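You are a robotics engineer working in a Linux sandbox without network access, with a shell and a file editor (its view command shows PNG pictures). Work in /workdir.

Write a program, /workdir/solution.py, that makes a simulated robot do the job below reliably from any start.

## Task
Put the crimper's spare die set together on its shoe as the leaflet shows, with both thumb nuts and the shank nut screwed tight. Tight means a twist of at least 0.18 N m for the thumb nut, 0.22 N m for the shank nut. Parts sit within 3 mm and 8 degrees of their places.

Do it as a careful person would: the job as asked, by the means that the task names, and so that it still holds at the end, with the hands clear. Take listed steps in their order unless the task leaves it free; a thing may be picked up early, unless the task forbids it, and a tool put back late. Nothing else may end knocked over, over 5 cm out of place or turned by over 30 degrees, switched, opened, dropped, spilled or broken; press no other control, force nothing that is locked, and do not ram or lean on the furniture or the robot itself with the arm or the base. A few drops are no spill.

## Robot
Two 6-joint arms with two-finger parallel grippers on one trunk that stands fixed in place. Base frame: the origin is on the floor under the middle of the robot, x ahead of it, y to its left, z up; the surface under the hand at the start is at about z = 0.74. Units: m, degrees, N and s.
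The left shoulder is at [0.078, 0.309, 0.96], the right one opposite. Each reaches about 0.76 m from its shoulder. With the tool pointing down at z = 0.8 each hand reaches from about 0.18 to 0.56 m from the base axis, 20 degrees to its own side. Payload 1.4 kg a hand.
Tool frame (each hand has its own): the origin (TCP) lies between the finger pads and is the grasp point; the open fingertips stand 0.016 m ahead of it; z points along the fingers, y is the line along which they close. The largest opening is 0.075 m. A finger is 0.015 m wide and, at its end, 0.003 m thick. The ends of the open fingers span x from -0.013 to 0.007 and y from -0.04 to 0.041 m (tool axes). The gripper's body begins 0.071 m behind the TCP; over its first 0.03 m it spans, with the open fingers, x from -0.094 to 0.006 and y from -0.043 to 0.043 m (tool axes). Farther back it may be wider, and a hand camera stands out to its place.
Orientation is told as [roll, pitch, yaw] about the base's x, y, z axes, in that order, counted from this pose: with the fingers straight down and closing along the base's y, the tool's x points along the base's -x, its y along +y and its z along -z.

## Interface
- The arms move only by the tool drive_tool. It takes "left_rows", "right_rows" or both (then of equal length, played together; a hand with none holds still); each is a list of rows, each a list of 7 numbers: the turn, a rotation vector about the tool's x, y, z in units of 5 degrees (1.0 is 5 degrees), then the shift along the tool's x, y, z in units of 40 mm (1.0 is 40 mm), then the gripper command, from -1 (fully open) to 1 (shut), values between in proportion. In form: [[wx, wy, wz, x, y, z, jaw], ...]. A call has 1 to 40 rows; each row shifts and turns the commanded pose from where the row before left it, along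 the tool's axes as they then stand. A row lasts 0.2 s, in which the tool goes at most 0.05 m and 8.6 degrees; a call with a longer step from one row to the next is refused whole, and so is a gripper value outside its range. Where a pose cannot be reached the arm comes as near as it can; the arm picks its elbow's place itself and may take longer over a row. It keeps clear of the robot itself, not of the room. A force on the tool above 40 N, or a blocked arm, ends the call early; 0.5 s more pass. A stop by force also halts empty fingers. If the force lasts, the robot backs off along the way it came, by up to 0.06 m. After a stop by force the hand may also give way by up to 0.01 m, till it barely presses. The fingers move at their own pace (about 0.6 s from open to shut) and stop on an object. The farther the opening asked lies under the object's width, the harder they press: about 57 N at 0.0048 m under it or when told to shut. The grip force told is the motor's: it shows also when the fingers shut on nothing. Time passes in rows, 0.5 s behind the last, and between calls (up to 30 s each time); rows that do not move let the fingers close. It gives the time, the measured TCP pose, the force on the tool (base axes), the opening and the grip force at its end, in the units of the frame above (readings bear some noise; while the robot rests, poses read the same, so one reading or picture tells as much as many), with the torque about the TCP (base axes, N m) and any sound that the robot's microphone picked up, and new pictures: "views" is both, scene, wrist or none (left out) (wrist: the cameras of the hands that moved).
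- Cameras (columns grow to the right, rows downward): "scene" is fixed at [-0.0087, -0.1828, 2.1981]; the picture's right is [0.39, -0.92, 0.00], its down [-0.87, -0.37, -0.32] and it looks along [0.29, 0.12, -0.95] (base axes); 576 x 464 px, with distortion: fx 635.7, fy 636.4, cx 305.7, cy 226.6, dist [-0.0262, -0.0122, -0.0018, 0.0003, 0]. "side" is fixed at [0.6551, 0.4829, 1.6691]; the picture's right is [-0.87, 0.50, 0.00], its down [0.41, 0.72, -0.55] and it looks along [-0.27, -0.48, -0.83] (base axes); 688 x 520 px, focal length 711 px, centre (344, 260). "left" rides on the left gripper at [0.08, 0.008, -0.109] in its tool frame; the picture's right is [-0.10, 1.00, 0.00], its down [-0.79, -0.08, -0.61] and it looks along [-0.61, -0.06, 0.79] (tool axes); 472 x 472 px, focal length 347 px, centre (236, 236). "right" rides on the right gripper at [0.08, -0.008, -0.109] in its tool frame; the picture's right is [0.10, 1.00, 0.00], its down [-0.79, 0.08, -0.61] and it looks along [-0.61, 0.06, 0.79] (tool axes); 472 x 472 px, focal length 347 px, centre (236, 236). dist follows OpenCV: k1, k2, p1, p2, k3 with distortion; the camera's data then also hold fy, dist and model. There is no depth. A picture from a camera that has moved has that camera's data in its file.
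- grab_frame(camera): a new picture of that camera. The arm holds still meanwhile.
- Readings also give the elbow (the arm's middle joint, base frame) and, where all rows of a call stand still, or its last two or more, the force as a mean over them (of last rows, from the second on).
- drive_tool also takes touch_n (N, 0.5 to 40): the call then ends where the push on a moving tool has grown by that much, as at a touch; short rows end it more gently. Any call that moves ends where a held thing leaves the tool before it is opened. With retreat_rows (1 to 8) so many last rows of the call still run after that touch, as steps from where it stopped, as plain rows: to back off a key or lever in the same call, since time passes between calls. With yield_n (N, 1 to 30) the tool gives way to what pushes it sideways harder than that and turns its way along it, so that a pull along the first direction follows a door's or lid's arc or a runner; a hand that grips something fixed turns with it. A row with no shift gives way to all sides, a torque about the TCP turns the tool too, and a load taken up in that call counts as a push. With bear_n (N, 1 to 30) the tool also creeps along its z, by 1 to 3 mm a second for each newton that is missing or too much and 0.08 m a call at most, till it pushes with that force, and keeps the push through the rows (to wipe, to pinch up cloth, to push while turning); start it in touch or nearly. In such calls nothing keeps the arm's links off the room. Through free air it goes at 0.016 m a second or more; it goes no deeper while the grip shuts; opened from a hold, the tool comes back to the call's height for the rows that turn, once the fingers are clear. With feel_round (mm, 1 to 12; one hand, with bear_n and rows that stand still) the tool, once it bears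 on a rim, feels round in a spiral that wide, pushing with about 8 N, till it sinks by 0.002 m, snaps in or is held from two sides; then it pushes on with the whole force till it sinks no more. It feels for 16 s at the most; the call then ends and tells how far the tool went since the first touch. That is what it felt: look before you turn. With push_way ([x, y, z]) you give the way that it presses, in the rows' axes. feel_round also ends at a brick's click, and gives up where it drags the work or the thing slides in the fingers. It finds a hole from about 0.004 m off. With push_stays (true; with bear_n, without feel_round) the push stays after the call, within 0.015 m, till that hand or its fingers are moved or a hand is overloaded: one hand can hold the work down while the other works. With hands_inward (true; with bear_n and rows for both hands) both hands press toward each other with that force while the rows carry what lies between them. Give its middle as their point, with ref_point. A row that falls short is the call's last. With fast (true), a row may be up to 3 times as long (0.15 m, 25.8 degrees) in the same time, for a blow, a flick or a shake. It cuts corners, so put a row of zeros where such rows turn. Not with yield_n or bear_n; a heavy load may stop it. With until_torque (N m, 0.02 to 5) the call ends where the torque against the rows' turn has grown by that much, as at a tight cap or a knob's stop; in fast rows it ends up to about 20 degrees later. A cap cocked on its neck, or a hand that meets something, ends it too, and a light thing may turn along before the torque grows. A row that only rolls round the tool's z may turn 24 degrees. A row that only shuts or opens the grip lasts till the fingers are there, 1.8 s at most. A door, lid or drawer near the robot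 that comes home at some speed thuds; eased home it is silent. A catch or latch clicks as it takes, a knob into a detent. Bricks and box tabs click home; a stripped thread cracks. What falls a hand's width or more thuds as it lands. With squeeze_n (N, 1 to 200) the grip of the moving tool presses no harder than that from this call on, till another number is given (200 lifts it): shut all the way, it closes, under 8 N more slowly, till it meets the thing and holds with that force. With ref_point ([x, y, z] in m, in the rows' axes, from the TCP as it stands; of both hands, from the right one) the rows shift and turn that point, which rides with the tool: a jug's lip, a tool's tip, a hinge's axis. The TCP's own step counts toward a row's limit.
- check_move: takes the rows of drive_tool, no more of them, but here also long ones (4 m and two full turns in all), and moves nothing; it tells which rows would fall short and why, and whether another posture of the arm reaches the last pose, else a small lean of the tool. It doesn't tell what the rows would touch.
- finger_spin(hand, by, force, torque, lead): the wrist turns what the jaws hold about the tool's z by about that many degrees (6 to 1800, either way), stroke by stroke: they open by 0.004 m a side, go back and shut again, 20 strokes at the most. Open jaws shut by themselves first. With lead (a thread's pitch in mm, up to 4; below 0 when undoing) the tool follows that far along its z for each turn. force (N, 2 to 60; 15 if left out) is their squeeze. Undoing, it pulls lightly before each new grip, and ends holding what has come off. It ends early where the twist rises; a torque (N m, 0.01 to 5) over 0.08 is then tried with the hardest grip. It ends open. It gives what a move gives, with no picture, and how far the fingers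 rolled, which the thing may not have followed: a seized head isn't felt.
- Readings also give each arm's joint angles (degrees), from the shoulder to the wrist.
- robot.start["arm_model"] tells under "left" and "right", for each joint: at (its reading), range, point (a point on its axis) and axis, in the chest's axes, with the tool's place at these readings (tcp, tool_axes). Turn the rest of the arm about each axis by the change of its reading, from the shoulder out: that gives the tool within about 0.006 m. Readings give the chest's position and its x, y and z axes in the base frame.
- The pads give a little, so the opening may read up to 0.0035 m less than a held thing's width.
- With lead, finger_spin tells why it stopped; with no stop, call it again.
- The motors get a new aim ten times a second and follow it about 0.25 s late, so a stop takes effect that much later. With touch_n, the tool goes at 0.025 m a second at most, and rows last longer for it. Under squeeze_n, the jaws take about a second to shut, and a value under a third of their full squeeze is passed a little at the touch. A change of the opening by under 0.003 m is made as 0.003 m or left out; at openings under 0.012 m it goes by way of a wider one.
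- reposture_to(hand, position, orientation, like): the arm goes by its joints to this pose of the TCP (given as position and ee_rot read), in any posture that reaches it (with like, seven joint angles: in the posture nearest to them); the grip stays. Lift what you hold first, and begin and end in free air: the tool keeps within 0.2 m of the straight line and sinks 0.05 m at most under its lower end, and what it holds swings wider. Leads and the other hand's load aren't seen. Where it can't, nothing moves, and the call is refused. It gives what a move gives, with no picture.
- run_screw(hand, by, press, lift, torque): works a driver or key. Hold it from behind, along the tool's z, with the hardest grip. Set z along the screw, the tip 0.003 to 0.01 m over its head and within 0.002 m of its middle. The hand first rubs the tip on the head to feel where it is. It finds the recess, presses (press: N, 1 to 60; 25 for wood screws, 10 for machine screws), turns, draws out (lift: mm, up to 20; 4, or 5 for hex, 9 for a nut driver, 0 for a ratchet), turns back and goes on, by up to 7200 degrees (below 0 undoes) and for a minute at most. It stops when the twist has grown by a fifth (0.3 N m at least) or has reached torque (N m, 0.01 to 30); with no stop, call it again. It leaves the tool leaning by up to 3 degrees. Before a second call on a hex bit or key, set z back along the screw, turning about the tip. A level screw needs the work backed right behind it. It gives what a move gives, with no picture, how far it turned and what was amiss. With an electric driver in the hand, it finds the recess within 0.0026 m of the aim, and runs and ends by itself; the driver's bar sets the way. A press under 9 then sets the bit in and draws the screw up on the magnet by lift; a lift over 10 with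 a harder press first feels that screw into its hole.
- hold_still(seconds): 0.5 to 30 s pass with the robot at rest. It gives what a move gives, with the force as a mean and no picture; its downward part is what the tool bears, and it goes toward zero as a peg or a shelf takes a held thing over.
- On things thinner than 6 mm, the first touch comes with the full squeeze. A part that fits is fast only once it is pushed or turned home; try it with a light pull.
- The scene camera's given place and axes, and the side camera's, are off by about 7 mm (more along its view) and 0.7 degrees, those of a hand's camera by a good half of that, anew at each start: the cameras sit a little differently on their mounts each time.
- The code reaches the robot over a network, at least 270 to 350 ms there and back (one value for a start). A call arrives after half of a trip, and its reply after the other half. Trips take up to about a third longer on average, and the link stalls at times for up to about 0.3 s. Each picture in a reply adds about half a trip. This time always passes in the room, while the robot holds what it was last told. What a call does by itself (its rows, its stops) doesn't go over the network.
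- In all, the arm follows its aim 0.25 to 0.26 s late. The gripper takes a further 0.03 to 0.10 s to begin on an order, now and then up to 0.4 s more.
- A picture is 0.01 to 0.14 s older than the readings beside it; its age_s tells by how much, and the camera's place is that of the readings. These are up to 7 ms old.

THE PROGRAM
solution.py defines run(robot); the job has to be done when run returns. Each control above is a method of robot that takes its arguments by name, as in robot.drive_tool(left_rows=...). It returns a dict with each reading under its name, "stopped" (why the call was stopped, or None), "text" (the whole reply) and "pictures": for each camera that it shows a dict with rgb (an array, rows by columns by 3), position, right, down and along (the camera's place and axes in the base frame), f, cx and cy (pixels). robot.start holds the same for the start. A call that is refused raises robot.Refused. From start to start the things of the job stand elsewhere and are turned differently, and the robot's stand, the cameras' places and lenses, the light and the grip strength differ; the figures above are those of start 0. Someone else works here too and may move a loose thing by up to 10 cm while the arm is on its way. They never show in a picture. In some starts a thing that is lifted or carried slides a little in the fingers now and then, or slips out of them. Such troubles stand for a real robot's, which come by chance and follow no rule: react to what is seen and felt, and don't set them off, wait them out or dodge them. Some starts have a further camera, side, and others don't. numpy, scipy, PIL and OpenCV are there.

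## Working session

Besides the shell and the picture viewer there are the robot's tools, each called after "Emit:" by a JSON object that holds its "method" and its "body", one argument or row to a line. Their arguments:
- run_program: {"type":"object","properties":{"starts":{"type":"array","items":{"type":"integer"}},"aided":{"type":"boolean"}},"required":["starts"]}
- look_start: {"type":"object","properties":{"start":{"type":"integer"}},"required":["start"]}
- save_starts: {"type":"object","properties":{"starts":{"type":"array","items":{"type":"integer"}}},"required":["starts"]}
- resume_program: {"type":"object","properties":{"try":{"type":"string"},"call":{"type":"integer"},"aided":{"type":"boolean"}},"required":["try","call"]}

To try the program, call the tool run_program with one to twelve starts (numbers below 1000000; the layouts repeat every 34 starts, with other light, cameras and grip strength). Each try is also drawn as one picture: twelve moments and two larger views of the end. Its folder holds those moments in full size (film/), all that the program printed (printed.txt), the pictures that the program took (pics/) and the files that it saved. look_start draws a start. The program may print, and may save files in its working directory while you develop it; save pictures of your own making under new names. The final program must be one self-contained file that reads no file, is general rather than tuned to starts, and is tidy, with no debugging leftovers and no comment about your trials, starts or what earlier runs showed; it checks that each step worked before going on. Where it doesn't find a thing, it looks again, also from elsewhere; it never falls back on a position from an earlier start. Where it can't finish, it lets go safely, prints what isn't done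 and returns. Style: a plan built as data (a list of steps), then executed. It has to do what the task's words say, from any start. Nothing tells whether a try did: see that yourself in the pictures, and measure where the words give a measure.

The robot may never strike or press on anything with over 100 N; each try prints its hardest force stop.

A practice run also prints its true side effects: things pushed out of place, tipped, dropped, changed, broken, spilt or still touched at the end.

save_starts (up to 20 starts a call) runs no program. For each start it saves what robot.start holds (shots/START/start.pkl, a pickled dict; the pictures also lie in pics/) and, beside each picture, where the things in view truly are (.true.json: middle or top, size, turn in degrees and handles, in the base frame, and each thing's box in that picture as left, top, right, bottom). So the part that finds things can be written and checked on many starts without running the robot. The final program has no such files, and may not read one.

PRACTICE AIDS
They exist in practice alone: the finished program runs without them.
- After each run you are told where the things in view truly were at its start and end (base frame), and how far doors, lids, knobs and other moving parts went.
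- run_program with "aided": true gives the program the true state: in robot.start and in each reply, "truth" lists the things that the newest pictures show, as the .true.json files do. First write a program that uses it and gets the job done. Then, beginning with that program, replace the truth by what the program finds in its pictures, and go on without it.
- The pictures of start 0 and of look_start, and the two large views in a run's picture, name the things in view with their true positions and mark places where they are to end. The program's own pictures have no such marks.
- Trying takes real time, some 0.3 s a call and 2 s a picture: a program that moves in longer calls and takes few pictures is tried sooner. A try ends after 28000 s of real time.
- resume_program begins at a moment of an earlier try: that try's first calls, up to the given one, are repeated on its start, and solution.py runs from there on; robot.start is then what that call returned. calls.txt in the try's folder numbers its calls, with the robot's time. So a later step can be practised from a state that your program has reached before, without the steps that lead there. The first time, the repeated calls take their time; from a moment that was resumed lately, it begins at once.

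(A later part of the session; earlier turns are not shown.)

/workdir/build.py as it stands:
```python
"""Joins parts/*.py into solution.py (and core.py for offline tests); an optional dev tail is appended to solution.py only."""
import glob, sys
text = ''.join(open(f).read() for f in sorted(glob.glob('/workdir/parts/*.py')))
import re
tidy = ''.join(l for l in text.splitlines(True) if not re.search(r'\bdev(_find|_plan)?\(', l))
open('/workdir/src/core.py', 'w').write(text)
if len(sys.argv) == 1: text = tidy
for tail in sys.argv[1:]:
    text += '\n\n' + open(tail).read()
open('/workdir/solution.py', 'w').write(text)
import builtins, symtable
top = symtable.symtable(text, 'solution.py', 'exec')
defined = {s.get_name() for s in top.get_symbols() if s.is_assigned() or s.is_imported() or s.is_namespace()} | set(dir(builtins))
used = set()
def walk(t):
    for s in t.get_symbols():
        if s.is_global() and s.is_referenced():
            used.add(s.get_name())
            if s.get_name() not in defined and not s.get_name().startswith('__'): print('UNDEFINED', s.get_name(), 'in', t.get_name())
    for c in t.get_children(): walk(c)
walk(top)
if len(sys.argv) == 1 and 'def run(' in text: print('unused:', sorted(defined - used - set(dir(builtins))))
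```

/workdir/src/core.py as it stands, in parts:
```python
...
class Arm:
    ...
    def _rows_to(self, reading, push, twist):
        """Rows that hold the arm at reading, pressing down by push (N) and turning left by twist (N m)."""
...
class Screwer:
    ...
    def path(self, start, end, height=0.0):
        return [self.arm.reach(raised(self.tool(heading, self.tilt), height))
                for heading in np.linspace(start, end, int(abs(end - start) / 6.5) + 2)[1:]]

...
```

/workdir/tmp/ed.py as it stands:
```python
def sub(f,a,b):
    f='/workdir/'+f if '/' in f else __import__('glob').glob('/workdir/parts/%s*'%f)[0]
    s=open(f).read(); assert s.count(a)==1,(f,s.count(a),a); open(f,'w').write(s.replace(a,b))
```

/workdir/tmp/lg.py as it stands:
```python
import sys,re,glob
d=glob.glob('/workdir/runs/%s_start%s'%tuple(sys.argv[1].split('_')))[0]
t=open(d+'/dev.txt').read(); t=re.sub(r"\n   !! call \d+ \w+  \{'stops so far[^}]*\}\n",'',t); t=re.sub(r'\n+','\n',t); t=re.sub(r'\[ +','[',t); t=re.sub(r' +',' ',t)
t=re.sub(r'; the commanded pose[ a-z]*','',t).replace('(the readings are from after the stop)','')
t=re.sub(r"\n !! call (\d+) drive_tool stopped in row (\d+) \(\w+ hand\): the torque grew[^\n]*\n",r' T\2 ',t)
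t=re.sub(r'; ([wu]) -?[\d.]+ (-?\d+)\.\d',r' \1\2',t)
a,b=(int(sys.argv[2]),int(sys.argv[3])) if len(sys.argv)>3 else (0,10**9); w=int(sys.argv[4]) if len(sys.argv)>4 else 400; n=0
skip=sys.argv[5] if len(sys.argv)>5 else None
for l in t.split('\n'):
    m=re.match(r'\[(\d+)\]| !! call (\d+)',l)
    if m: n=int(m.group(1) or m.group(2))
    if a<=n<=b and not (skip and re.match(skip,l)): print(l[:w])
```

```bash
cd /workdir && python - <<'E'
import sys; sys.path.insert(0,'tmp')
from ed import sub
sub('50','''    def _rows_to(self, reading, push, twist):
        """Rows that hold the arm at reading, pressing down by push (N) and turning left by twist (N m)."""''','''    def _rows_to(self, reading, push=0.0):
        """Rows that hold the arm at reading, pressing down by push (N)."""''')
sub('50',''' * (weight - push) + axes[:, 2] * twist''',''' * (weight - push)''')
sub('50','''pace=1.0, push=0.0, twist=0.0):''','''pace=1.0, push=0.0):''')
sub('50','''self.joints.heading), push, twist)''','''self.joints.heading), push)''')
sub('50','''self.held.kind.weight if self.held else 0.0, 0.0)''','''self.held.kind.weight if self.held else 0.0)''')
sub('50','''self._rows_to(self.goal, 0.0, 0.0)''','''self._rows_to(self.goal)''')
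E
grep -n "_rows_to\|\.rows(" parts/*.py dev/*.py | cut -c1-170; python build.py dev/hooks.py dev/drops.py
```

```text
parts/50_arm.py:79:    def _rows_to(self, reading, push=0.0):
parts/50_arm.py:107:                rows += self._rows_to(self.joints.reading_for(q, self.joints.heading), push)
parts/50_arm.py:120:        return self._rows_to(self.joints.reading, self.held.kind.weight if self.held else 0.0)
parts/50_arm.py:145:        self.drive(self.rows(path, pace) + self.pause())
parts/50_arm.py:161:        self.drive(self._rows_to(self.goal) + self.pause())
parts/80_worker.py:137:        return arm.rows([arm.reach(U) for U in [T, *circle, T]], 0.3, push=1.0) + arm.pause()
parts/85_screwing.py:105:            stopped = arm.attempt(rows + arm.rows(self.path(start, end), 1.0, 1.0) + arm.pause(),
parts/85_screwing.py:121:            arm.drive(arm.rows([arm.reach(about @ turned(Z, -angle) @ invert(about) @ start)], 1.0, 1.0) + arm.pause(2))
parts/85_screwing.py:132:        return arm.relax() + arm.pause() + arm.fingers(self.opening) + arm.pause() + arm.rows(self.path(heading, heading, 14))
parts/85_screwing.py:149:            arm.drive(self.let_go() + arm.rows(self.path(self.heading, self.first, 17)), squeeze_n=200)
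dev/exp1.py:41:            arm.drive(arm.rows(w.upright_path(arm, T, h, to), 0.25) + arm.pause()); h = to; report('down %d' % to)
dev/exp1.py:44:                arm.drive(arm.rows([arm.wanted], 1, push) + arm.pause(2)); report('push %d' % push)
dev/exp4.py:18:            arm.drive(arm.rows([arm.joints.q], 1, 0, -twist) + arm.pause(3))
dev/exp6.py:13:            arm.drive(arm.rows([arm.reach(raised(T, h))], 0.4) + arm.pause())
dev/glide.py:7:            arm.drive(arm.rows(path, pace) + arm.pause(pauses))
dev/nut.py:18:        arm.drive(arm.rows([arm.reach(about @ turned(Z, angle) @ invert(about) @ start)], 1.0, 1.0) + arm.pause(2)); dev('u', self.heading, self.twist * 100
dev/undo.py:9:        arm.drive(arm.rows([arm.reach(about @ turned(Z, angle) @ invert(about) @ start)], 1.0, 1.0) + arm.pause(2)); dev('u', self.heading, self.twist * 100
```

Emit:
{"method": "run_program", "body": {
  "starts": [408,409,410,411,412,413,414,415,416,417,429,440],
  "aided": true
}}

```text
start 408: the program ran to its end; ended at 1951 s after 787 calls; force stops 0; side effects: none; picture: runs/049_start408/film.png
truly, at the start (base frame, m): die block middle [0.33, -0.025, 0.751], turned -141.0 degrees; die clamp middle [0.293, -0.155, 0.745], turned 105.0 degrees; guide pillar middle [0.374, 0.202, 0.794], turned -85.0 degrees; die spring middle [0.651, 0.165, 0.762], turned 100.0 degrees; die clamp middle [0.252, -0.231, 0.745], turned -107.0 degrees; guide pillar middle [0.381, 0.112, 0.794], turned -85.0 degrees; die spring middle [0.455, 0.068, 0.762], turned 119.0 degrees; strip stop pin middle [0.434, 0.267, 0.753], turned 73.0 degrees; punch plate middle [0.528, -0.388, 0.763], turned 100.0 degrees; curling punch middle [0.255, -0.007, 0.763], turned -169.0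 degrees; thumb nut middle [0.351, -0.1, 0.747], turned -93.0 degrees; thumb nut middle [0.386, -0.542, 0.747], turned 0.0 degrees; shank nut middle [0.254, -0.439, 0.757], turned -132.0 degrees; pin holder middle [0.338, 0.154, 0.754], turned -85.0 degrees; die parts board middle [0.372, -0.345, 0.744], turned -90.0 degrees; plate rest middle [0.529, -0.329, 0.747], turned -86.0 degrees
truly, at the end (base frame, m): die block middle [0.437, -0.079, 0.769], turned 90.0 degrees; die clamp middle [0.437, -0.049, 0.769], turned 90.0 degrees; guide pillar middle [0.437, -0.156, 0.79], turned -168.0 degrees; die spring middle [0.437, -0.155, 0.786], turned 162.0 degrees; die clamp middle [0.436, -0.111, 0.769], turned -90.0 degrees; guide pillar middle [0.437, -0.004, 0.79], turned -79.0 degrees; die spring middle [0.437, -0.003, 0.786], turned 137.0 degrees; strip stop pin middle [0.4, -0.08, 0.764], turned 74.0 degrees; punch plate middle [0.437, -0.079, 0.819], turned -90.0 degrees; curling punch middle [0.437, -0.079, 0.815], turned 167.0 degrees; thumb nut middle [0.437, -0.049, 0.787], turned -100.0 degrees; thumb nut middle [0.437, -0.111, 0.787], turned 32.0 degrees; shank nut middle [0.437, -0.079, 0.848], turned -136.0 degrees; die parts board middle [0.372, -0.345, 0.744], turned -90.0 degrees
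[95] clamp on the left stud: the right arm stopped: the held thing was let fall
[122] clamp on the right stud: the left arm stopped: the held thing was let fall
[296] pillar in the right hole: the right arm stopped: the held thing was let fall
[364] spring over the left pillar: the left arm stopped: the held thing was let fall
[474] punch plate on the pillars: the right arm stopped: the held thing was let fall
[637] punch through the boss: the right arm stopped: the held thing was let fall
[698] shank nut tight on the boss: the right arm stopped: the held thing was let fall
[751] shank nut tight on the boss: the right arm stopped: the held thing was let fall
cpu 729

start 409: the program ran to its end; ended at 1808 s after 713 calls; force stops 0; side effects: none; picture: runs/049_start409/film.png
truly, at the start (base frame, m): die block middle [0.408, -0.36, 0.751], turned 138.0 degrees; die clamp middle [0.252, -0.157, 0.745], turned 3.0 degrees; guide pillar middle [0.49, 0.362, 0.794], turned -82.0 degrees; die spring middle [0.504, 0.094, 0.762], turned -118.0 degrees; die clamp middle [0.436, -0.186, 0.753], turned 109.0 degrees; guide pillar middle [0.503, 0.273, 0.794], turned -82.0 degrees; die spring middle [0.247, 0.114, 0.762], turned 81.0 degrees; strip stop pin middle [0.491, 0.006, 0.753], turned -15.0 degrees; punch plate middle [0.317, -0.01, 0.754], turned 140.0 degrees; curling punch middle [0.365, 0.441, 0.763], turned -167.0 degrees; thumb nut middle [0.318, 0.133, 0.747], turned -153.0 degrees; thumb nut middle [0.365, -0.202, 0.755], turned -43.0 degrees; shank nut middle [0.289, -0.16, 0.757], turned -178.0 degrees; die parts board middle [0.381, -0.178, 0.744], turned -90.0 degrees; plate rest middle [0.517, -0.195, 0.747], turned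 -90.0 degrees; pin holder middle [0.457, 0.312, 0.754], turned -82.0 degrees
truly, at the end (base frame, m): die block middle [0.437, 0.07, 0.769], turned 90.0 degrees; die clamp middle [0.436, 0.039, 0.769], turned 87.0 degrees; guide pillar middle [0.437, -0.006, 0.789], turned -15.0 degrees; die spring middle [0.437, 0.146, 0.786], turned -64.0 degrees; die clamp middle [0.436, 0.101, 0.769], turned -90.0 degrees; guide pillar middle [0.437, 0.146, 0.79], turned 1.0 degrees; die spring middle [0.437, -0.006, 0.786], turned 31.0 degrees; strip stop pin middle [0.399, 0.07, 0.764], turned -15.0 degrees; punch plate middle [0.436, 0.07, 0.819], turned 90.0 degrees; thumb nut middle [0.437, 0.101, 0.787], turned -15.0 degrees; thumb nut middle [0.437, 0.039, 0.787], turned 105.0 degrees; shank nut middle [0.436, 0.07, 0.848], turned -150.0 degrees
[59] die block in its pocket: the right arm stopped: stopped in row 6 (right hand): the held thing left the tool; the commanded pose is now the measured one
[81] die block in its pocket: the right arm stopped: the held thing was let fall
[167] clamp on the right stud: the left arm stopped: the held thing was let fall
[189] thumb nut tight on the left stud: the left arm stopped: the held thing was let fall
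[336] pillar in the right hole: the left arm stopped: the held thing was let fall
[381] pillar in the right hole: the pillar is not where it was
[389] pillar in the right hole: the pillar is not where it was
[448] spring over the left pillar: the left arm stopped: the held thing was let fall
[483] spring over the right pillar: the right arm stopped: the held thing was let fall
[515] spring over the right pillar: the spring is not between the fingers
[533] spring over the right pillar: the spring is not between the fingers
[619] punch through the boss: the left arm stopped: the held thing was let fall
[676] shank nut tight on the boss: the left arm stopped: the held thing was let fall
cpu 795

start 410: the program ran to its end; ended at 2859 s after 1064 calls; force stops 0; side effects: none; picture: runs/049_start410/film.png
truly, at the start (base frame, m): die block middle [0.41, -0.247, 0.751], turned 178.0 degrees; die clamp middle [0.674, 0.091, 0.745], turned 154.0 degrees; guide pillar middle [0.675, 0.269, 0.794], turned -95.0 degrees; die spring middle [0.425, 0.346, 0.762], turned 29.0 degrees; die clamp middle [0.422, -0.44, 0.745], turned -97.0 degrees; guide pillar middle [0.667, 0.18, 0.794], turned -95.0 degrees; die spring middle [0.441, 0.166, 0.762], turned -1.0 degrees; strip stop pin middle [0.562, 0.35, 0.753], turned -54.0 degrees; punch plate middle [0.691, -0.053, 0.75], turned -85.0 degrees; curling punch middle [0.436, 0.059, 0.763], turned 64.0 degrees; thumb nut middle [0.584, -0.316, 0.755], turned 16.0 degrees; thumb nut middle [0.652, -0.182, 0.747], turned -100.0 degrees; shank nut middle [0.554, -0.452, 0.757], turned 35.0 degrees; die parts board middle [0.53, -0.302, 0.744], turned -92.0 degrees; plate rest middle [0.667, -0.295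, 0.747], turned -90.0 degrees; pin holder middle [0.631, 0.228, 0.754], turned -95.0 degrees
truly, at the end (base frame, m): die block middle [0.587, -0.03, 0.769], turned -90.0 degrees; die clamp middle [0.587, 0.001, 0.769], turned -89.0 degrees; guide pillar middle [0.587, 0.046, 0.79], turned -101.0 degrees; die spring middle [0.586, -0.106, 0.786], turned 144.0 degrees; die clamp middle [0.586, -0.061, 0.769], turned 90.0 degrees; guide pillar middle [0.586, -0.106, 0.79], turned -124.0 degrees; die spring middle [0.586, 0.046, 0.786], turned 14.0 degrees; strip stop pin middle [0.55, -0.03, 0.765], turned -60.0 degrees; punch plate middle [0.586, -0.031, 0.819], turned -90.0 degrees; curling punch middle [0.586, -0.03, 0.815], turned 87.0 degrees; thumb nut middle [0.587, -0.061, 0.787], turned -43.0 degrees; thumb nut middle [0.587, 0.001, 0.787], turned -29.0 degrees; shank nut middle [0.586, -0.031, 0.848], turned -93.0 degrees
[40] die block in its pocket: the die block is not where it was
[70] die block in its pocket: the right arm stopped: the held thing was let fall
[164] clamp on the left stud: the right arm stopped: the held thing was let fall
[261] clamp on the right stud: the right arm stopped: the held thing was let fall
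[349] thumb nut tight on the right stud: the right arm stopped: the held thing was let fall
[384] thumb nut tight on the right stud: the right arm stopped: the held thing was let fall
[445] stop pin in the front hole: the left arm stopped: the held thing was let fall
[464] pillar in the left hole: the left arm stopped: stopped in row 5 (left hand): the held thing left the tool; the commanded pose is now the measured one
[498] pillar in the left hole: the left arm stopped: the held thing was let fall
[627] spring over the right pillar: the left arm stopped: stopped in row 6 (left hand): the held thing left the tool; the commanded pose is now the measured one
[709] spring over the right pillar: the left arm stopped: the held thing was let fall
[789] punch plate on the pillars: the punch plate is not between the fingers
[840] punch through the boss: the right arm stopped: stopped in row 5 (right hand): the held thing left the tool; the commanded pose is now the measured one
[860] punch through the boss: the right arm stopped: stopped in row 17 (right hand): the held thing left the tool; the commanded pose is now the measured one
[898] punch through the boss: the punch has slipped
[1021] shank nut tight on the boss: the right arm stopped: the held thing was let fall
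cpu 1173

start 411: the program ran to its end; ended at 1608 s after 702 calls; force stops 0; side effects: none; picture: runs/049_start411/film.png
truly, at the start (base frame, m): die block middle [0.347, -0.258, 0.751], turned 4.0 degrees; die clamp middle [0.536, -0.143, 0.753], turned -137.0 degrees; guide pillar middle [0.589, 0.288, 0.794], turned -86.0 degrees; die spring middle [0.469, 0.369, 0.762], turned -127.0 degrees; die clamp middle [0.456, -0.209, 0.753], turned 66.0 degrees; guide pillar middle [0.595, 0.198, 0.794], turned -86.0 degrees; die spring middle [0.338, 0.262, 0.762], turned 93.0 degrees; strip stop pin middle [0.396, 0.159, 0.753], turned -113.0 degrees; punch plate middle [0.617, -0.239, 0.764], turned -90.0 degrees; curling punch middle [0.439, 0.087, 0.763], turned 91.0 degrees; thumb nut middle [0.74, -0.256, 0.747], turned 115.0 degrees; thumb nut middle [0.36, -0.041, 0.747], turned -10.0 degrees; shank nut middle [0.397, -0.356, 0.757], turned -39.0 degrees; pin holder middle [0.552, 0.24, 0.754], turned -86.0 degrees; die parts board middle [0.482, -0.245, 0.744], turned -84.0 degrees
truly, at the end (base frame, m): die block middle [0.537, 0.02, 0.769], turned 90.0 degrees; die clamp middle [0.536, 0.051, 0.769], turned -90.0 degrees; guide pillar middle [0.537, -0.056, 0.79], turned -146.0 degrees; die spring middle [0.537, -0.056, 0.786], turned -49.0 degrees; die clamp middle [0.538, -0.011, 0.769], turned 91.0 degrees; guide pillar middle [0.537, 0.096, 0.789], turned -101.0 degrees; die spring middle [0.537, 0.097, 0.786], turned -153.0 degrees; strip stop pin middle [0.5, 0.021, 0.764], turned -112.0 degrees; punch plate middle [0.538, 0.021, 0.819], turned -90.0 degrees; curling punch middle [0.538, 0.021, 0.815],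 turned -5.0 degrees; thumb nut middle [0.537, -0.011, 0.787], turned 179.0 degrees; thumb nut middle [0.537, 0.051, 0.787], turned 52.0 degrees; shank nut middle [0.538, 0.021, 0.848], turned 165.0 degrees
[56] die block in its pocket: the right arm stopped: the held thing was let fall
[157] die block in its pocket: the die block is not where it was
[406] pillar in the left hole: the left arm stopped: the held thing was let fall
[437] pillar in the right hole: the left arm stopped: the held thing was let fall
[498] spring over the right pillar: the left arm stopped: the held thing was let fall
[630] punch through the boss: the right arm stopped: the held thing was let fall
cpu 797

start 412: the program ran to its end; ended at 1243 s after 588 calls; force stops 0; side effects: none; picture: runs/049_start412/film.png
truly, at the start (base frame, m): die block middle [0.533, -0.477, 0.751], turned 67.0 degrees; die clamp middle [0.362, 0.004, 0.745], turned 143.0 degrees; guide pillar middle [0.589, 0.27, 0.794], turned -94.0 degrees; die spring middle [0.618, 0.107, 0.762], turned -113.0 degrees; die clamp middle [0.355, -0.383, 0.745], turned -17.0 degrees; guide pillar middle [0.583, 0.18, 0.794], turned -94.0 degrees; die spring middle [0.417, 0.018, 0.762], turned -116.0 degrees; strip stop pin middle [0.659, 0.298, 0.753], turned -19.0 degrees; punch plate middle [0.445, -0.152, 0.756], turned 0.0 degrees; curling punch middle [0.43, 0.174, 0.763], turned -154.0 degrees; thumb nut middle [0.48, -0.358, 0.755], turned -57.0 degrees; thumb nut middle [0.448, -0.437, 0.747], turned -69.0 degrees; shank nut middle [0.354, -0.283, 0.756], turned -152.0 degrees; die parts board middle [0.472, -0.295, 0.744], turned -90.0 degrees; pin holder middle [0.546, 0.228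, 0.754], turned -94.0 degrees; plate rest middle [0.617, -0.295, 0.747], turned -90.0 degrees
truly, at the end (base frame, m): die block middle [0.537, -0.03, 0.769], turned 90.0 degrees; die clamp middle [0.537, 0.001, 0.769], turned -89.0 degrees; guide pillar middle [0.537, -0.106, 0.789], turned -79.0 degrees; die spring middle [0.537, 0.046, 0.786], turned -159.0 degrees; die clamp middle [0.536, -0.062, 0.769], turned -90.0 degrees; guide pillar middle [0.537, 0.046, 0.789], turned -90.0 degrees; die spring middle [0.537, -0.106, 0.786], turned -84.0 degrees; strip stop pin middle [0.5, -0.03, 0.764], turned -40.0 degrees; punch plate middle [0.666, -0.019, 0.76], turned 92.0 degrees; curling punch middle [0.43, 0.174, 0.763], turned -154.0 degrees; thumb nut middle [0.537, 0.001, 0.787], turned -55.0 degrees; thumb nut middle [0.537, -0.061, 0.787], turned -8.0 degrees; shank nut middle [0.354, -0.283, 0.756], turned -152.0 degrees
[108] clamp on the right stud: the right arm stopped: the held thing was let fall
[217] stop pin in the front hole: the left arm stopped: the held thing was let fall
[341] spring over the left pillar: the left arm stopped: the held thing was let fall
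[414] punch plate on the pillars: the right arm stopped: the held thing was let fall
[585] Stopped, because the punch plate is not to be found.  Not done: punch plate on the pillars; punch through the boss; shank nut tight on the boss.
cpu 324

start 413: the program ran to its end; ended at 4210 s after 1024 calls; force stops 0; side effects: none; picture: runs/049_start413/film.png
truly, at the start (base frame, m): die block middle [0.512, -0.22, 0.759], turned -19.0 degrees; die clamp middle [0.439, 0.044, 0.745], turned 96.0 degrees; guide pillar middle [0.589, 0.392, 0.794], turned -80.0 degrees; die spring middle [0.501, 0.138, 0.762], turned 82.0 degrees; die clamp middle [0.395, -0.138, 0.75], turned 95.0 degrees; guide pillar middle [0.605, 0.304, 0.794], turned -80.0 degrees; die spring middle [0.446, 0.416, 0.762], turned -10.0 degrees; strip stop pin middle [0.681, 0.42, 0.753], turned 146.0 degrees; punch plate middle [0.69, -0.332, 0.76], turned -62.0 degrees; curling punch middle [0.427, 0.177, 0.763], turned 99.0 degrees; thumb nut middle [0.414, -0.321, 0.747], turned 165.0 degrees; thumb nut middle [0.716, -0.087, 0.747], turned 178.0 degrees; shank nut middle [0.492, -0.342, 0.757], turned 135.0 degrees; die parts board middle [0.48, -0.175, 0.744], turned -86.0 degrees; pin holder middle [0.558, 0.341, 0.754], turned -80.0 degrees
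truly, at the end (base frame, m): die block middle [0.587, 0.07, 0.769], turned -90.0 degrees; die clamp middle [0.587, 0.102, 0.769], turned 90.0 degrees; guide pillar middle [0.589, 0.392, 0.794], turned -80.0 degrees; die spring middle [0.499, 0.139, 0.762], turned 80.0 degrees; die clamp middle [0.588, 0.039, 0.769], turned -88.0 degrees; guide pillar middle [0.641, 0.327, 0.748], turned 12.0 degrees; die spring middle [0.446, 0.416, 0.762], turned -10.0 degrees; strip stop pin middle [0.55, 0.07, 0.764], turned 34.0 degrees; punch plate middle [0.69, -0.332, 0.76], turned -62.0 degrees; curling punch middle [0.427, 0.177, 0.763], turned 99.0 degrees; thumb nut middle [0.587, 0.039, 0.787], turned -109.0 degrees; thumb nut middle [0.587, 0.101, 0.787], turned 60.0 degrees; shank nut middle [0.492, -0.342, 0.757], turned 135.0 degrees
[86] die block in its pocket: the right arm stopped: the held thing was let fall
[116] die block in its pocket: the left arm stopped: the held thing was let fall
[141] die block in its pocket: the left arm stopped: stopped in row 5 (left hand): the held thing left the tool; the commanded pose is now the measured one
[224] clamp on the left stud: the left arm stopped: the held thing was let fall
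[231] clamp on the left stud: the clamp is not where it was
[320] clamp on the right stud: the right arm stopped: stopped in row 4 (right hand): the held thing left the tool; the commanded pose is now the measured one
[350] clamp on the right stud: the left arm stopped: the held thing was let fall
[399] thumb nut tight on the left stud: the right arm does not reach
[431] thumb nut tight on the left stud: the right arm stopped: the held thing was let fall
[506] thumb nut tight on the right stud: the right arm stopped: the held thing was let fall
[508] thumb nut tight on the right stud: the right arm stopped: stopped in row 3 (right hand): the held thing left the tool; the commanded pose is now the measured one
[535] stop pin in the front hole: the left arm stopped: the held thing was let fall
[591] pillar in the left hole: the left arm stopped: the held thing was let fall
[612] pillar in the left hole: the pillar is not where it was
[628] pillar in the left hole: the pillar can be neither taken nor pushed
[636] pillar in the left hole: the pillar can be neither taken nor pushed
[808] pillar in the left hole: the pillar is not where it was
[902] pillar in the left hole: the pillar is not where it was
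[945] pillar in the left hole: the pillar is not where it was
[1021] pillar in the left hole: the pillar is not where it was
[1021] Stopped, because the pillar is not where it was.  Not done: pillar in the left hole; pillar in the right hole; spring over the left pillar; spring over the right pillar; punch plate on the pillars; punch through the boss; shank nut tight on the boss.
cpu 2881

start 414: the program ran to its end; ended at 1909 s after 736 calls; force stops 0; side effects: none; picture: runs/049_start414/film.png
truly, at the start (base frame, m): die block middle [0.522, -0.073, 0.759], turned 115.0 degrees; die clamp middle [0.423, 0.103, 0.745], turned 47.0 degrees; guide pillar middle [0.577, 0.381, 0.794], turned -104.0 degrees; die spring middle [0.36, 0.346, 0.762], turned 3.0 degrees; die clamp middle [0.351, -0.257, 0.745], turned 177.0 degrees; guide pillar middle [0.556, 0.293, 0.794], turned -104.0 degrees; die spring middle [0.357, 0.219, 0.762], turned 40.0 degrees; strip stop pin middle [0.41, 0.293, 0.753], turned -172.0 degrees; punch plate middle [0.62, -0.325, 0.761], turned 103.0 degrees; curling punch middle [0.676, 0.366, 0.763], turned -139.0 degrees; thumb nut middle [0.446, 0.013, 0.747], turned 44.0 degrees; thumb nut middle [0.462, -0.381, 0.747], turned -42.0 degrees; shank nut middle [0.326, -0.181, 0.757], turned 24.0 degrees; pin holder middle [0.528, 0.346, 0.754], turned -104.0 degrees; die parts board middle [0.472, -0.195, 0.744], turned -90.0 degrees
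truly, at the end (base frame, m): die block middle [0.537, 0.07, 0.769], turned 90.0 degrees; die clamp middle [0.537, 0.102, 0.769], turned 91.0 degrees; guide pillar middle [0.537, 0.146, 0.79], turned 124.0 degrees; die spring middle [0.538, -0.006, 0.786], turned 16.0 degrees; die clamp middle [0.536, 0.039, 0.769], turned -91.0 degrees; guide pillar middle [0.537, -0.006, 0.789], turned 52.0 degrees; die spring middle [0.537, 0.146, 0.786], turned 115.0 degrees; strip stop pin middle [0.5, 0.07, 0.764], turned -155.0 degrees; punch plate middle [0.537, 0.07, 0.819], turned 91.0 degrees; curling punch middle [0.537, 0.069, 0.815], turned 147.0 degrees; thumb nut middle [0.537, 0.101, 0.787], turned 60.0 degrees; thumb nut middle [0.537, 0.039, 0.787], turned 63.0 degrees; shank nut middle [0.537, 0.07, 0.848], turned -55.0 degrees
[51] die block in its pocket: the right arm stopped: the held thing was let fall
[159] clamp on the right stud: the right arm stopped: the held thing was let fall
[215] thumb nut tight on the left stud: the thumb nut is not where it was
[335] pillar in the left hole: the left arm stopped: the held thing was let fall
[363] pillar in the left hole: the left arm stopped: the held thing was let fall
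[394] pillar in the left hole: the right arm stopped: the held thing was let fall
[428] pillar in the left hole: the left arm stopped: the held thing was let fall
[455] pillar in the left hole: the left arm stopped: the held thing was let fall
[553] spring over the left pillar: the left arm stopped: the held thing was let fall
[686] punch through the boss: the left arm stopped: the held thing was let fall
cpu 942

start 415: the program ran to its end; ended at 1707 s after 767 calls; force stops 0; side effects: none; picture: runs/049_start415/film.png
truly, at the start (base frame, m): die block middle [0.299, -0.362, 0.757], turned 107.0 degrees; die clamp middle [0.306, 0.054, 0.745], turned -42.0 degrees; guide pillar middle [0.448, 0.331, 0.794], turned -89.0 degrees; die spring middle [0.239, 0.235, 0.762], turned -80.0 degrees; die clamp middle [0.269, -0.1, 0.745], turned 12.0 degrees; guide pillar middle [0.45, 0.241, 0.794], turned -89.0 degrees; die spring middle [0.336, 0.432, 0.762], turned -126.0 degrees; strip stop pin middle [0.433, 0.19, 0.753], turned -68.0 degrees; punch plate middle [0.606, -0.291, 0.759], turned 3.0 degrees; curling punch middle [0.547, 0.334, 0.763], turned 71.0 degrees; thumb nut middle [0.326, -0.04, 0.747], turned -43.0 degrees; thumb nut middle [0.333, -0.307, 0.755], turned -143.0 degrees; shank nut middle [0.275, -0.22, 0.765], turned -126.0 degrees; die parts board middle [0.336, -0.248, 0.744], turned -97.0 degrees; pin holder middle [0.409, 0.286, 0.754], turned -89.0 degrees; leaflet middle [0.625, 0.065, 0.873], turned -88.0 degrees
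truly, at the end (base frame, m): die block middle [0.437, 0.02, 0.769], turned 90.0 degrees; die clamp middle [0.437, 0.051, 0.769], turned -90.0 degrees; guide pillar middle [0.437, -0.055, 0.79], turned -127.0 degrees; die spring middle [0.437, 0.097, 0.786], turned -121.0 degrees; die clamp middle [0.437, -0.011, 0.769], turned 90.0 degrees; guide pillar middle [0.437, 0.097, 0.79], turned -104.0 degrees; die spring middle [0.437, -0.055, 0.786], turned 122.0 degrees; strip stop pin middle [0.4, 0.02, 0.764], turned 12.0 degrees; punch plate middle [0.438, 0.022, 0.819], turned 90.0 degrees; curling punch middle [0.438, 0.022, 0.815], turned 81.0 degrees; thumb nut middle [0.437, 0.051, 0.787], turned -88.0 degrees; thumb nut middle [0.437, -0.011, 0.787], turned -53.0 degrees; shank nut middle [0.438, 0.022, 0.848], turned 124.0 degrees
[373] spring over the right pillar: the left arm stopped: the held thing was let fall
[451] spring over the right pillar: the spring does not go in
[528] spring over the right pillar: the right arm stopped: the held thing was let fall
[692] shank nut tight on the boss: the right arm stopped: the held thing was let fall
cpu 630

start 416: the program ran to its end; ended at 2271 s after 886 calls; force stops 0; side effects: none; picture: runs/049_start416/film.png
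truly, at the start (base frame, m): die block middle [0.284, -0.272, 0.757], turned 111.0 degrees; die clamp middle [0.28, -0.152, 0.745], turned -160.0 degrees; guide pillar middle [0.536, 0.275, 0.794], turned -87.0 degrees; die spring middle [0.514, 0.04, 0.762], turned 20.0 degrees; die clamp middle [0.398, -0.497, 0.745], turned 40.0 degrees; guide pillar middle [0.541, 0.185, 0.794], turned -87.0 degrees; die spring middle [0.34, -0.004, 0.762], turned 127.0 degrees; strip stop pin middle [0.502, -0.005, 0.747], turned -76.0 degrees; punch plate middle [0.518, -0.185, 0.757], turned -102.0 degrees; curling punch middle [0.43, 0.175, 0.763], turned -173.0 degrees; thumb nut middle [0.567, -0.447, 0.747], turned 8.0 degrees; thumb nut middle [0.278, -0.425, 0.747], turned 117.0 degrees; shank nut middle [0.35, -0.113, 0.757], turned -100.0 degrees; die parts board middle [0.372, -0.345, 0.744], turned -90.0 degrees; plate rest middle [0.535, -0.322, 0.747], turned -89.0 degrees; leaflet middle [0.683, -0.08, 0.873], turned -90.0 degrees
truly, at the end (base frame, m): die block middle [0.437, -0.08, 0.769], turned 90.0 degrees; die clamp middle [0.437, -0.049, 0.769], turned -90.0 degrees; guide pillar middle [0.437, -0.156, 0.789], turned -120.0 degrees; die spring middle [0.437, -0.004, 0.786], turned -42.0 degrees; die clamp middle [0.437, -0.111, 0.769], turned -90.0 degrees; guide pillar middle [0.437, -0.004, 0.789], turned -123.0 degrees; die spring middle [0.437, -0.156, 0.786], turned -10.0 degrees; strip stop pin middle [0.4, -0.08, 0.764], turned -110.0 degrees; punch plate middle [0.278, -0.004, 0.76], turned 135.0 degrees; curling punch middle [0.43, 0.175, 0.763], turned -173.0 degrees; thumb nut middle [0.437, -0.111, 0.787], turned 170.0 degrees;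 thumb nut middle [0.437, -0.049, 0.787], turned 78.0 degrees; shank nut middle [0.35, -0.113, 0.757], turned -100.0 degrees; die parts board middle [0.372, -0.345, 0.744], turned -90.0 degrees
[57] die block in its pocket: the right arm stopped: the held thing was let fall
[148] clamp on the right stud: the right arm stopped: the held thing was let fall
[157] clamp on the right stud: the clamp is not where it was
[216] thumb nut tight on the left stud: the right arm stopped: the held thing was let fall
[282] thumb nut tight on the right stud: the right arm stopped: the held thing was let fall
[379] stop pin in the front hole: the left arm stopped: the held thing was let fall
[473] pillar in the right hole: the left arm stopped: the held thing was let fall
[635] punch plate on the pillars: the right arm stopped: the held thing was let fall
[679] punch plate on the pillars: the punch plate is not where it was
[696] punch plate on the pillars: the punch plate is not between the fingers
[712] punch plate on the pillars: the punch plate is not between the fingers
[724] punch plate on the pillars: the punch plate is not where it was
[743] punch plate on the pillars: the punch plate is not between the fingers
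[785] punch plate on the pillars: the punch plate is not between the fingers
[801] punch plate on the pillars: the punch plate is not between the fingers
[818] punch plate on the pillars: the punch plate is not between the fingers
[835] punch plate on the pillars: the punch plate is not between the fingers
[854] punch plate on the pillars: the punch plate is not between the fingers
[871] punch plate on the pillars: the punch plate is not between the fingers
[876] punch plate on the pillars: the right arm does not reach
[883] punch plate on the pillars: the punch plate is not where it was
[883] Stopped, because the punch plate is not where it was.  Not done: punch plate on the pillars; punch through the boss; shank nut tight on the boss.
cpu 1094

start 417: the program ran to its end; ended at 1694 s after 688 calls; force stops 0; side effects: none; picture: runs/049_start417/film.png
truly, at the start (base frame, m): die block middle [0.318, -0.113, 0.751], turned 106.0 degrees; die clamp middle [0.303, -0.376, 0.745], turned -120.0 degrees; guide pillar middle [0.532, 0.278, 0.794], turned -59.0 degrees; die spring middle [0.421, 0.006, 0.762], turned -23.0 degrees; die clamp middle [0.412, -0.183, 0.745], turned -162.0 degrees; guide pillar middle [0.578, 0.201, 0.794], turned -59.0 degrees; die spring middle [0.354, -0.015, 0.762], turned 38.0 degrees; strip stop pin middle [0.317, 0.232, 0.753], turned -139.0 degrees; punch plate middle [0.598, -0.429, 0.758], turned 35.0 degrees; curling punch middle [0.472, 0.095, 0.763], turned -149.0 degrees; thumb nut middle [0.575, -0.08, 0.747], turned 59.0 degrees; thumb nut middle [0.299, -0.481, 0.747], turned 20.0 degrees; shank nut middle [0.445, -0.495, 0.757], turned 7.0 degrees; die parts board middle [0.422, -0.345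, 0.744], turned -90.0 degrees; plate rest middle [0.562, -0.366, 0.747], turned -86.0 degrees; pin holder middle [0.521, 0.219, 0.754], turned -59.0 degrees
truly, at the end (base frame, m): die block middle [0.487, -0.08, 0.769], turned 90.0 degrees; die clamp middle [0.488, -0.111, 0.769], turned 90.0 degrees; guide pillar middle [0.487, -0.155, 0.79], turned -103.0 degrees; die spring middle [0.486, -0.003, 0.786], turned 36.0 degrees; die clamp middle [0.488, -0.048, 0.769], turned -98.0 degrees; guide pillar middle [0.487, -0.003, 0.79], turned -81.0 degrees; die spring middle [0.487, -0.155, 0.786], turned -19.0 degrees; strip stop pin middle [0.45, -0.08, 0.764], turned -45.0 degrees; punch plate middle [0.487, -0.078, 0.819], turned 90.0 degrees; curling punch middle [0.487, -0.079, 0.815], turned -164.0 degrees; thumb nut middle [0.487, -0.049, 0.787], turned -16.0 degrees; thumb nut middle [0.487, -0.111, 0.787], turned 85.0 degrees; shank nut middle [0.487, -0.078, 0.848], turned 132.0 degrees; die parts board middle [0.422, -0.345, 0.744], turned -90.0 degrees
[82] clamp on the left stud: the right arm stopped: the held thing was let fall
[175] thumb nut tight on the left stud: the right arm stopped: the held thing was let fall
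[265] stop pin in the front hole: the right arm stopped: the held thing was let fall
[436] spring over the left pillar: the right arm stopped: the held thing was let fall
[465] spring over the right pillar: the right arm stopped: the held thing was let fall
[558] punch plate on the pillars: the right arm stopped: the held thing was let fall
[652] shank nut tight on the boss: the left arm stopped: the held thing was let fall
cpu 639

start 429: the program ran to its end; ended at 1658 s after 689 calls; force stops 0; side effects: none; picture: runs/049_start429/film.png
truly, at the start (base frame, m): die block middle [0.335, 0.166, 0.751], turned 141.0 degrees; die clamp middle [0.466, -0.348, 0.745], turned 105.0 degrees; guide pillar middle [0.442, 0.38, 0.794], turned -94.0 degrees; die spring middle [0.517, 0.32, 0.762], turned -75.0 degrees; die clamp middle [0.454, -0.233, 0.751], turned -70.0 degrees; guide pillar middle [0.436, 0.291, 0.794], turned -94.0 degrees; die spring middle [0.511, 0.487, 0.762], turned -9.0 degrees; strip stop pin middle [0.484, 0.447, 0.753], turned 133.0 degrees; punch plate middle [0.585, -0.173, 0.757], turned -151.0 degrees; curling punch middle [0.273, 0.216, 0.763], turned 148.0 degrees; thumb nut middle [0.281, 0.004, 0.747], turned -106.0 degrees; thumb nut middle [0.439, -0.043, 0.755], turned 173.0 degrees; shank nut middle [0.361, -0.119, 0.765], turned 81.0 degrees; pin holder middle [0.399, 0.338, 0.754], turned -94.0 degrees; die parts board middle [0.372, -0.145, 0.744], turned -90.0 degrees; plate rest middle [0.521, -0.118, 0.747], turned -96.0 degrees
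truly, at the end (base frame, m): die block middle [0.437, 0.12, 0.769], turned 90.0 degrees; die clamp middle [0.437, 0.09, 0.769], turned -90.0 degrees; guide pillar middle [0.437, 0.044, 0.79], turned -69.0 degrees; die spring middle [0.436, 0.196, 0.786], turned -66.0 degrees; die clamp middle [0.437, 0.151, 0.769], turned 90.0 degrees; guide pillar middle [0.437, 0.197, 0.79], turned -80.0 degrees; die spring middle [0.437, 0.044, 0.786], turned -84.0 degrees; strip stop pin middle [0.4, 0.12, 0.764], turned 93.0 degrees; punch plate middle [0.437, 0.121, 0.819], turned -90.0 degrees; curling punch middle [0.437, 0.122, 0.815], turned -97.0 degrees; thumb nut middle [0.437, 0.089, 0.787], turned -12.0 degrees; thumb nut middle [0.437, 0.151, 0.787], turned -111.0 degrees; shank nut middle [0.437, 0.121, 0.848], turned -137.0 degrees; pin holder middle [0.399, 0.338, 0.754], turned -94.0 degrees
[100] clamp on the left stud: the right arm stopped: the held thing was let fall
[165] clamp on the right stud: the right arm stopped: the held thing was let fall
[253] thumb nut tight on the left stud: the left arm stopped: the held thing was let fall
[356] stop pin in the front hole: the left arm stopped: the held thing was let fall
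[407] pillar in the right hole: the left arm stopped: the held thing was let fall
[465] spring over the left pillar: the left arm stopped: the held thing was let fall
[498] spring over the left pillar: the spring has slipped
cpu 782

start 440: the program ran to its end; ended at 1717 s after 753 calls; force stops 0; side effects: none; picture: runs/049_start440/film.png
truly, at the start (base frame, m): die block middle [0.268, -0.415, 0.756], turned 94.0 degrees; die clamp middle [0.292, -0.127, 0.745], turned 72.0 degrees; guide pillar middle [0.361, 0.285, 0.794], turned -94.0 degrees; die spring middle [0.533, 0.157, 0.762], turned -11.0 degrees; die clamp middle [0.636, -0.274, 0.745], turned -169.0 degrees; guide pillar middle [0.354, 0.195, 0.794], turned -94.0 degrees; die spring middle [0.579, 0.365, 0.762], turned -26.0 degrees; strip stop pin middle [0.398, 0.349, 0.753], turned -25.0 degrees; punch plate middle [0.509, -0.236, 0.764], turned 88.0 degrees; curling punch middle [0.281, -0.058, 0.763], turned -10.0 degrees; thumb nut middle [0.338, -0.019, 0.747], turned 172.0 degrees; thumb nut middle [0.242, -0.261, 0.747], turned 38.0 degrees; shank nut middle [0.493, -0.416, 0.757], turned -179.0 degrees; die parts board middle [0.358, -0.305, 0.744], turned -90.0 degrees; pin holder middle [0.317, 0.243, 0.754], turned -94.0 degrees; plate rest middle [0.534, -0.26, 0.747], turned -90.0 degrees
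truly, at the end (base frame, m): die block middle [0.437, -0.03, 0.769], turned -90.0 degrees; die clamp middle [0.437, 0.001, 0.769], turned -92.0 degrees; guide pillar middle [0.437, -0.105, 0.79], turned -99.0 degrees; die spring middle [0.437, 0.047, 0.786], turned -110.0 degrees; die clamp middle [0.436, -0.061, 0.769], turned -90.0 degrees; guide pillar middle [0.437, 0.046, 0.79], turned -169.0 degrees; strip stop pin middle [0.4, -0.03, 0.764], turned -41.0 degrees; punch plate middle [0.437, -0.029, 0.819], turned 90.0 degrees; curling punch middle [0.436, -0.029, 0.815], turned 4.0 degrees; thumb nut middle [0.437, 0.001, 0.787], turned 135.0 degrees; thumb nut middle [0.437, -0.061, 0.787], turned -40.0 degrees; shank nut middle [0.437, -0.029, 0.848], turned 152.0 degrees; die parts board middle [0.358, -0.305, 0.744], turned -90.0 degrees; pin holder middle [0.317, 0.243, 0.754], turned -94.0 degrees
[88] die block in its pocket: the right arm stopped: the held thing was let fall
[152] clamp on the left stud: the left arm stopped: the held thing was let fall
[331] thumb nut tight on the left stud: the right arm stopped: the held thing was let fall
[367] thumb nut tight on the right stud: the thumb nut is not where it was
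[454] pillar in the left hole: the left arm stopped: the held thing was let fall
[512] pillar in the right hole: the left arm stopped: the held thing was let fall
[574] spring over the left pillar: the left arm stopped: the held thing was let fall
[613] spring over the right pillar: the left arm stopped: the held thing was let fall
cpu 658
```

```bash
cd /workdir; python tmp/lg.py 049_412 395 600 250; echo; python tmp/lg.py 049_416 620 900 250
```

```text
[408] place direct cost 0.8 drop 0 width 20.9 slid [-0.3 -0.2 0.3 0.3 -0.1 -0.1]; 
[414] t=824 DROP punch plate [0.55 -0.03 0.87] width 0.0; 
[414] punch plate on the pillars: the right arm stopped: the held thing was let fall
[585] Stopped, because the punch plate is not to be found. Not done: punch plate on the pillars; punch through the boss; shank nut tight on the boss.


[628] place direct cost 2.3 drop 0 width 39.8 slid [-0.7 -0. -0.3 0.1 0.2 -0. ]; 
[635] t=1446 DROP punch plate [0.44 -0.08 0.85] width 11.5; 
[635] punch plate on the pillars: the right arm stopped: the held thing was let fall
in 0 27.7; in 0 26.7; in 0 26.3; in 0.0 26.0; 
[646] FOUND punch plate 0.71/0.80 at [0.255, -0.023, 0.762] tilt 89 sits 178.4 -47.6 98.5; 
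[648] t=1468 PICK punch plate left via tilt -3 cost 2.3 opening 30.0; 
[663] place via cost 0.0 drop 0 width 11.8 slid [0.7 -1. -0.1 2.6 1.1 0.3]; over [0.7 -1.6 4.6 -0. 0.5 -0.4]; in 0 -2.8; sits 326.5 -45.5 109.8; 
[677] t=1547 PICK punch plate left direct tilt -39 cost 3.5 opening 38.4; 
[679] punch plate on the pillars: the punch plate is not where it was
sits 317.7 -45.1 110.4; 
[684] t=1583 PICK punch plate left direct tilt -35 cost 4.9 opening 38.4; 
[696] punch plate on the pillars: the punch plate is not between the fingers
sits 317.0 -46.6 110.5; 
[701] t=1631 PICK punch plate left direct tilt -35 cost 7.2 opening 38.4; 
[712] punch plate on the pillars: the punch plate is not between the fingers
sits 316.6 -47.1 110.8; 
[717] t=1681 PICK punch plate left direct tilt -20 cost 7.8 opening 38.4; 
[724] punch plate on the pillars: the punch plate is not where it was
sits 320.4 -52.7 102.3; 
[729] t=1723 PICK punch plate left direct tilt -32 cost 10.3 opening 31.4; 
[743] punch plate on the pillars: the punch plate is not between the fingers
sits 314.9 -49.8 111.0; 
[748] t=1780 PICK punch plate left via tilt 1 cost 2.0 opening 30.0; 
[760] place via cost 0.0 drop 0 width 11.8 slid [2.6 -1.5 2.4 2.9 1.5 0.1]; over [-0.1 -0.3 3.9 -0. 0. -0.2]; in 0 -4.6; sits 177.5 -47.7 97.4; 
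[774] t=1846 PICK punch plate left direct tilt -24 cost 3.0 opening 38.4; 
[785] punch plate on the pillars: the punch plate is not between the fingers
sits 175.5 -50.5 98.3; 
[790] t=1904 PICK punch plate left direct tilt -40 cost 6.0 opening 38.4; 
[801] punch plate on the pillars: the punch plate is not between the fingers
sits 176.4 -49.3 98.5; 
[806] t=1961 PICK punch plate left via tilt -0 cost 2.1 opening 30.0; 
[818] punch plate on the pillars: the punch plate is not between the fingers
sits 176.7 -51.4 104.9; 
[823] t=2014 PICK punch plate right via tilt 5 cost 2.4 opening 30.0; 
[835] punch plate on the pillars: the punch plate is not between the fingers
sits 176.4 -52.1 104.3; 
[840] t=2077 PICK punch plate left direct tilt -21 cost 8.5 opening 27.4; 
[854] punch plate on the pillars: the punch plate is not between the fingers
sits 164.6 -55.7 90.6; 
[859] t=2141 PICK punch plate right direct tilt -14 cost 4.5 opening 31.4; 
[871] punch plate on the pillars: the punch plate is not between the fingers
sits 177.3 -55.0 87.4; 
[876] t=2193 PICK punch plate right direct tilt -12 cost 6.7 opening 38.4; 
[876] punch plate on the pillars: the right arm does not reach
sits 177.3 -55.1 87.4; 
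[880] t=2221 PICK punch plate left direct tilt -27 cost 8.3 opening 38.4; 
[883] FORGOT punch plate; 
[883] punch plate on the pillars: the punch plate is not where it was
[883] Stopped, because the punch plate is not where it was. Not done: punch plate on the pillars; punch through the boss; shank nut tight on the boss.
```

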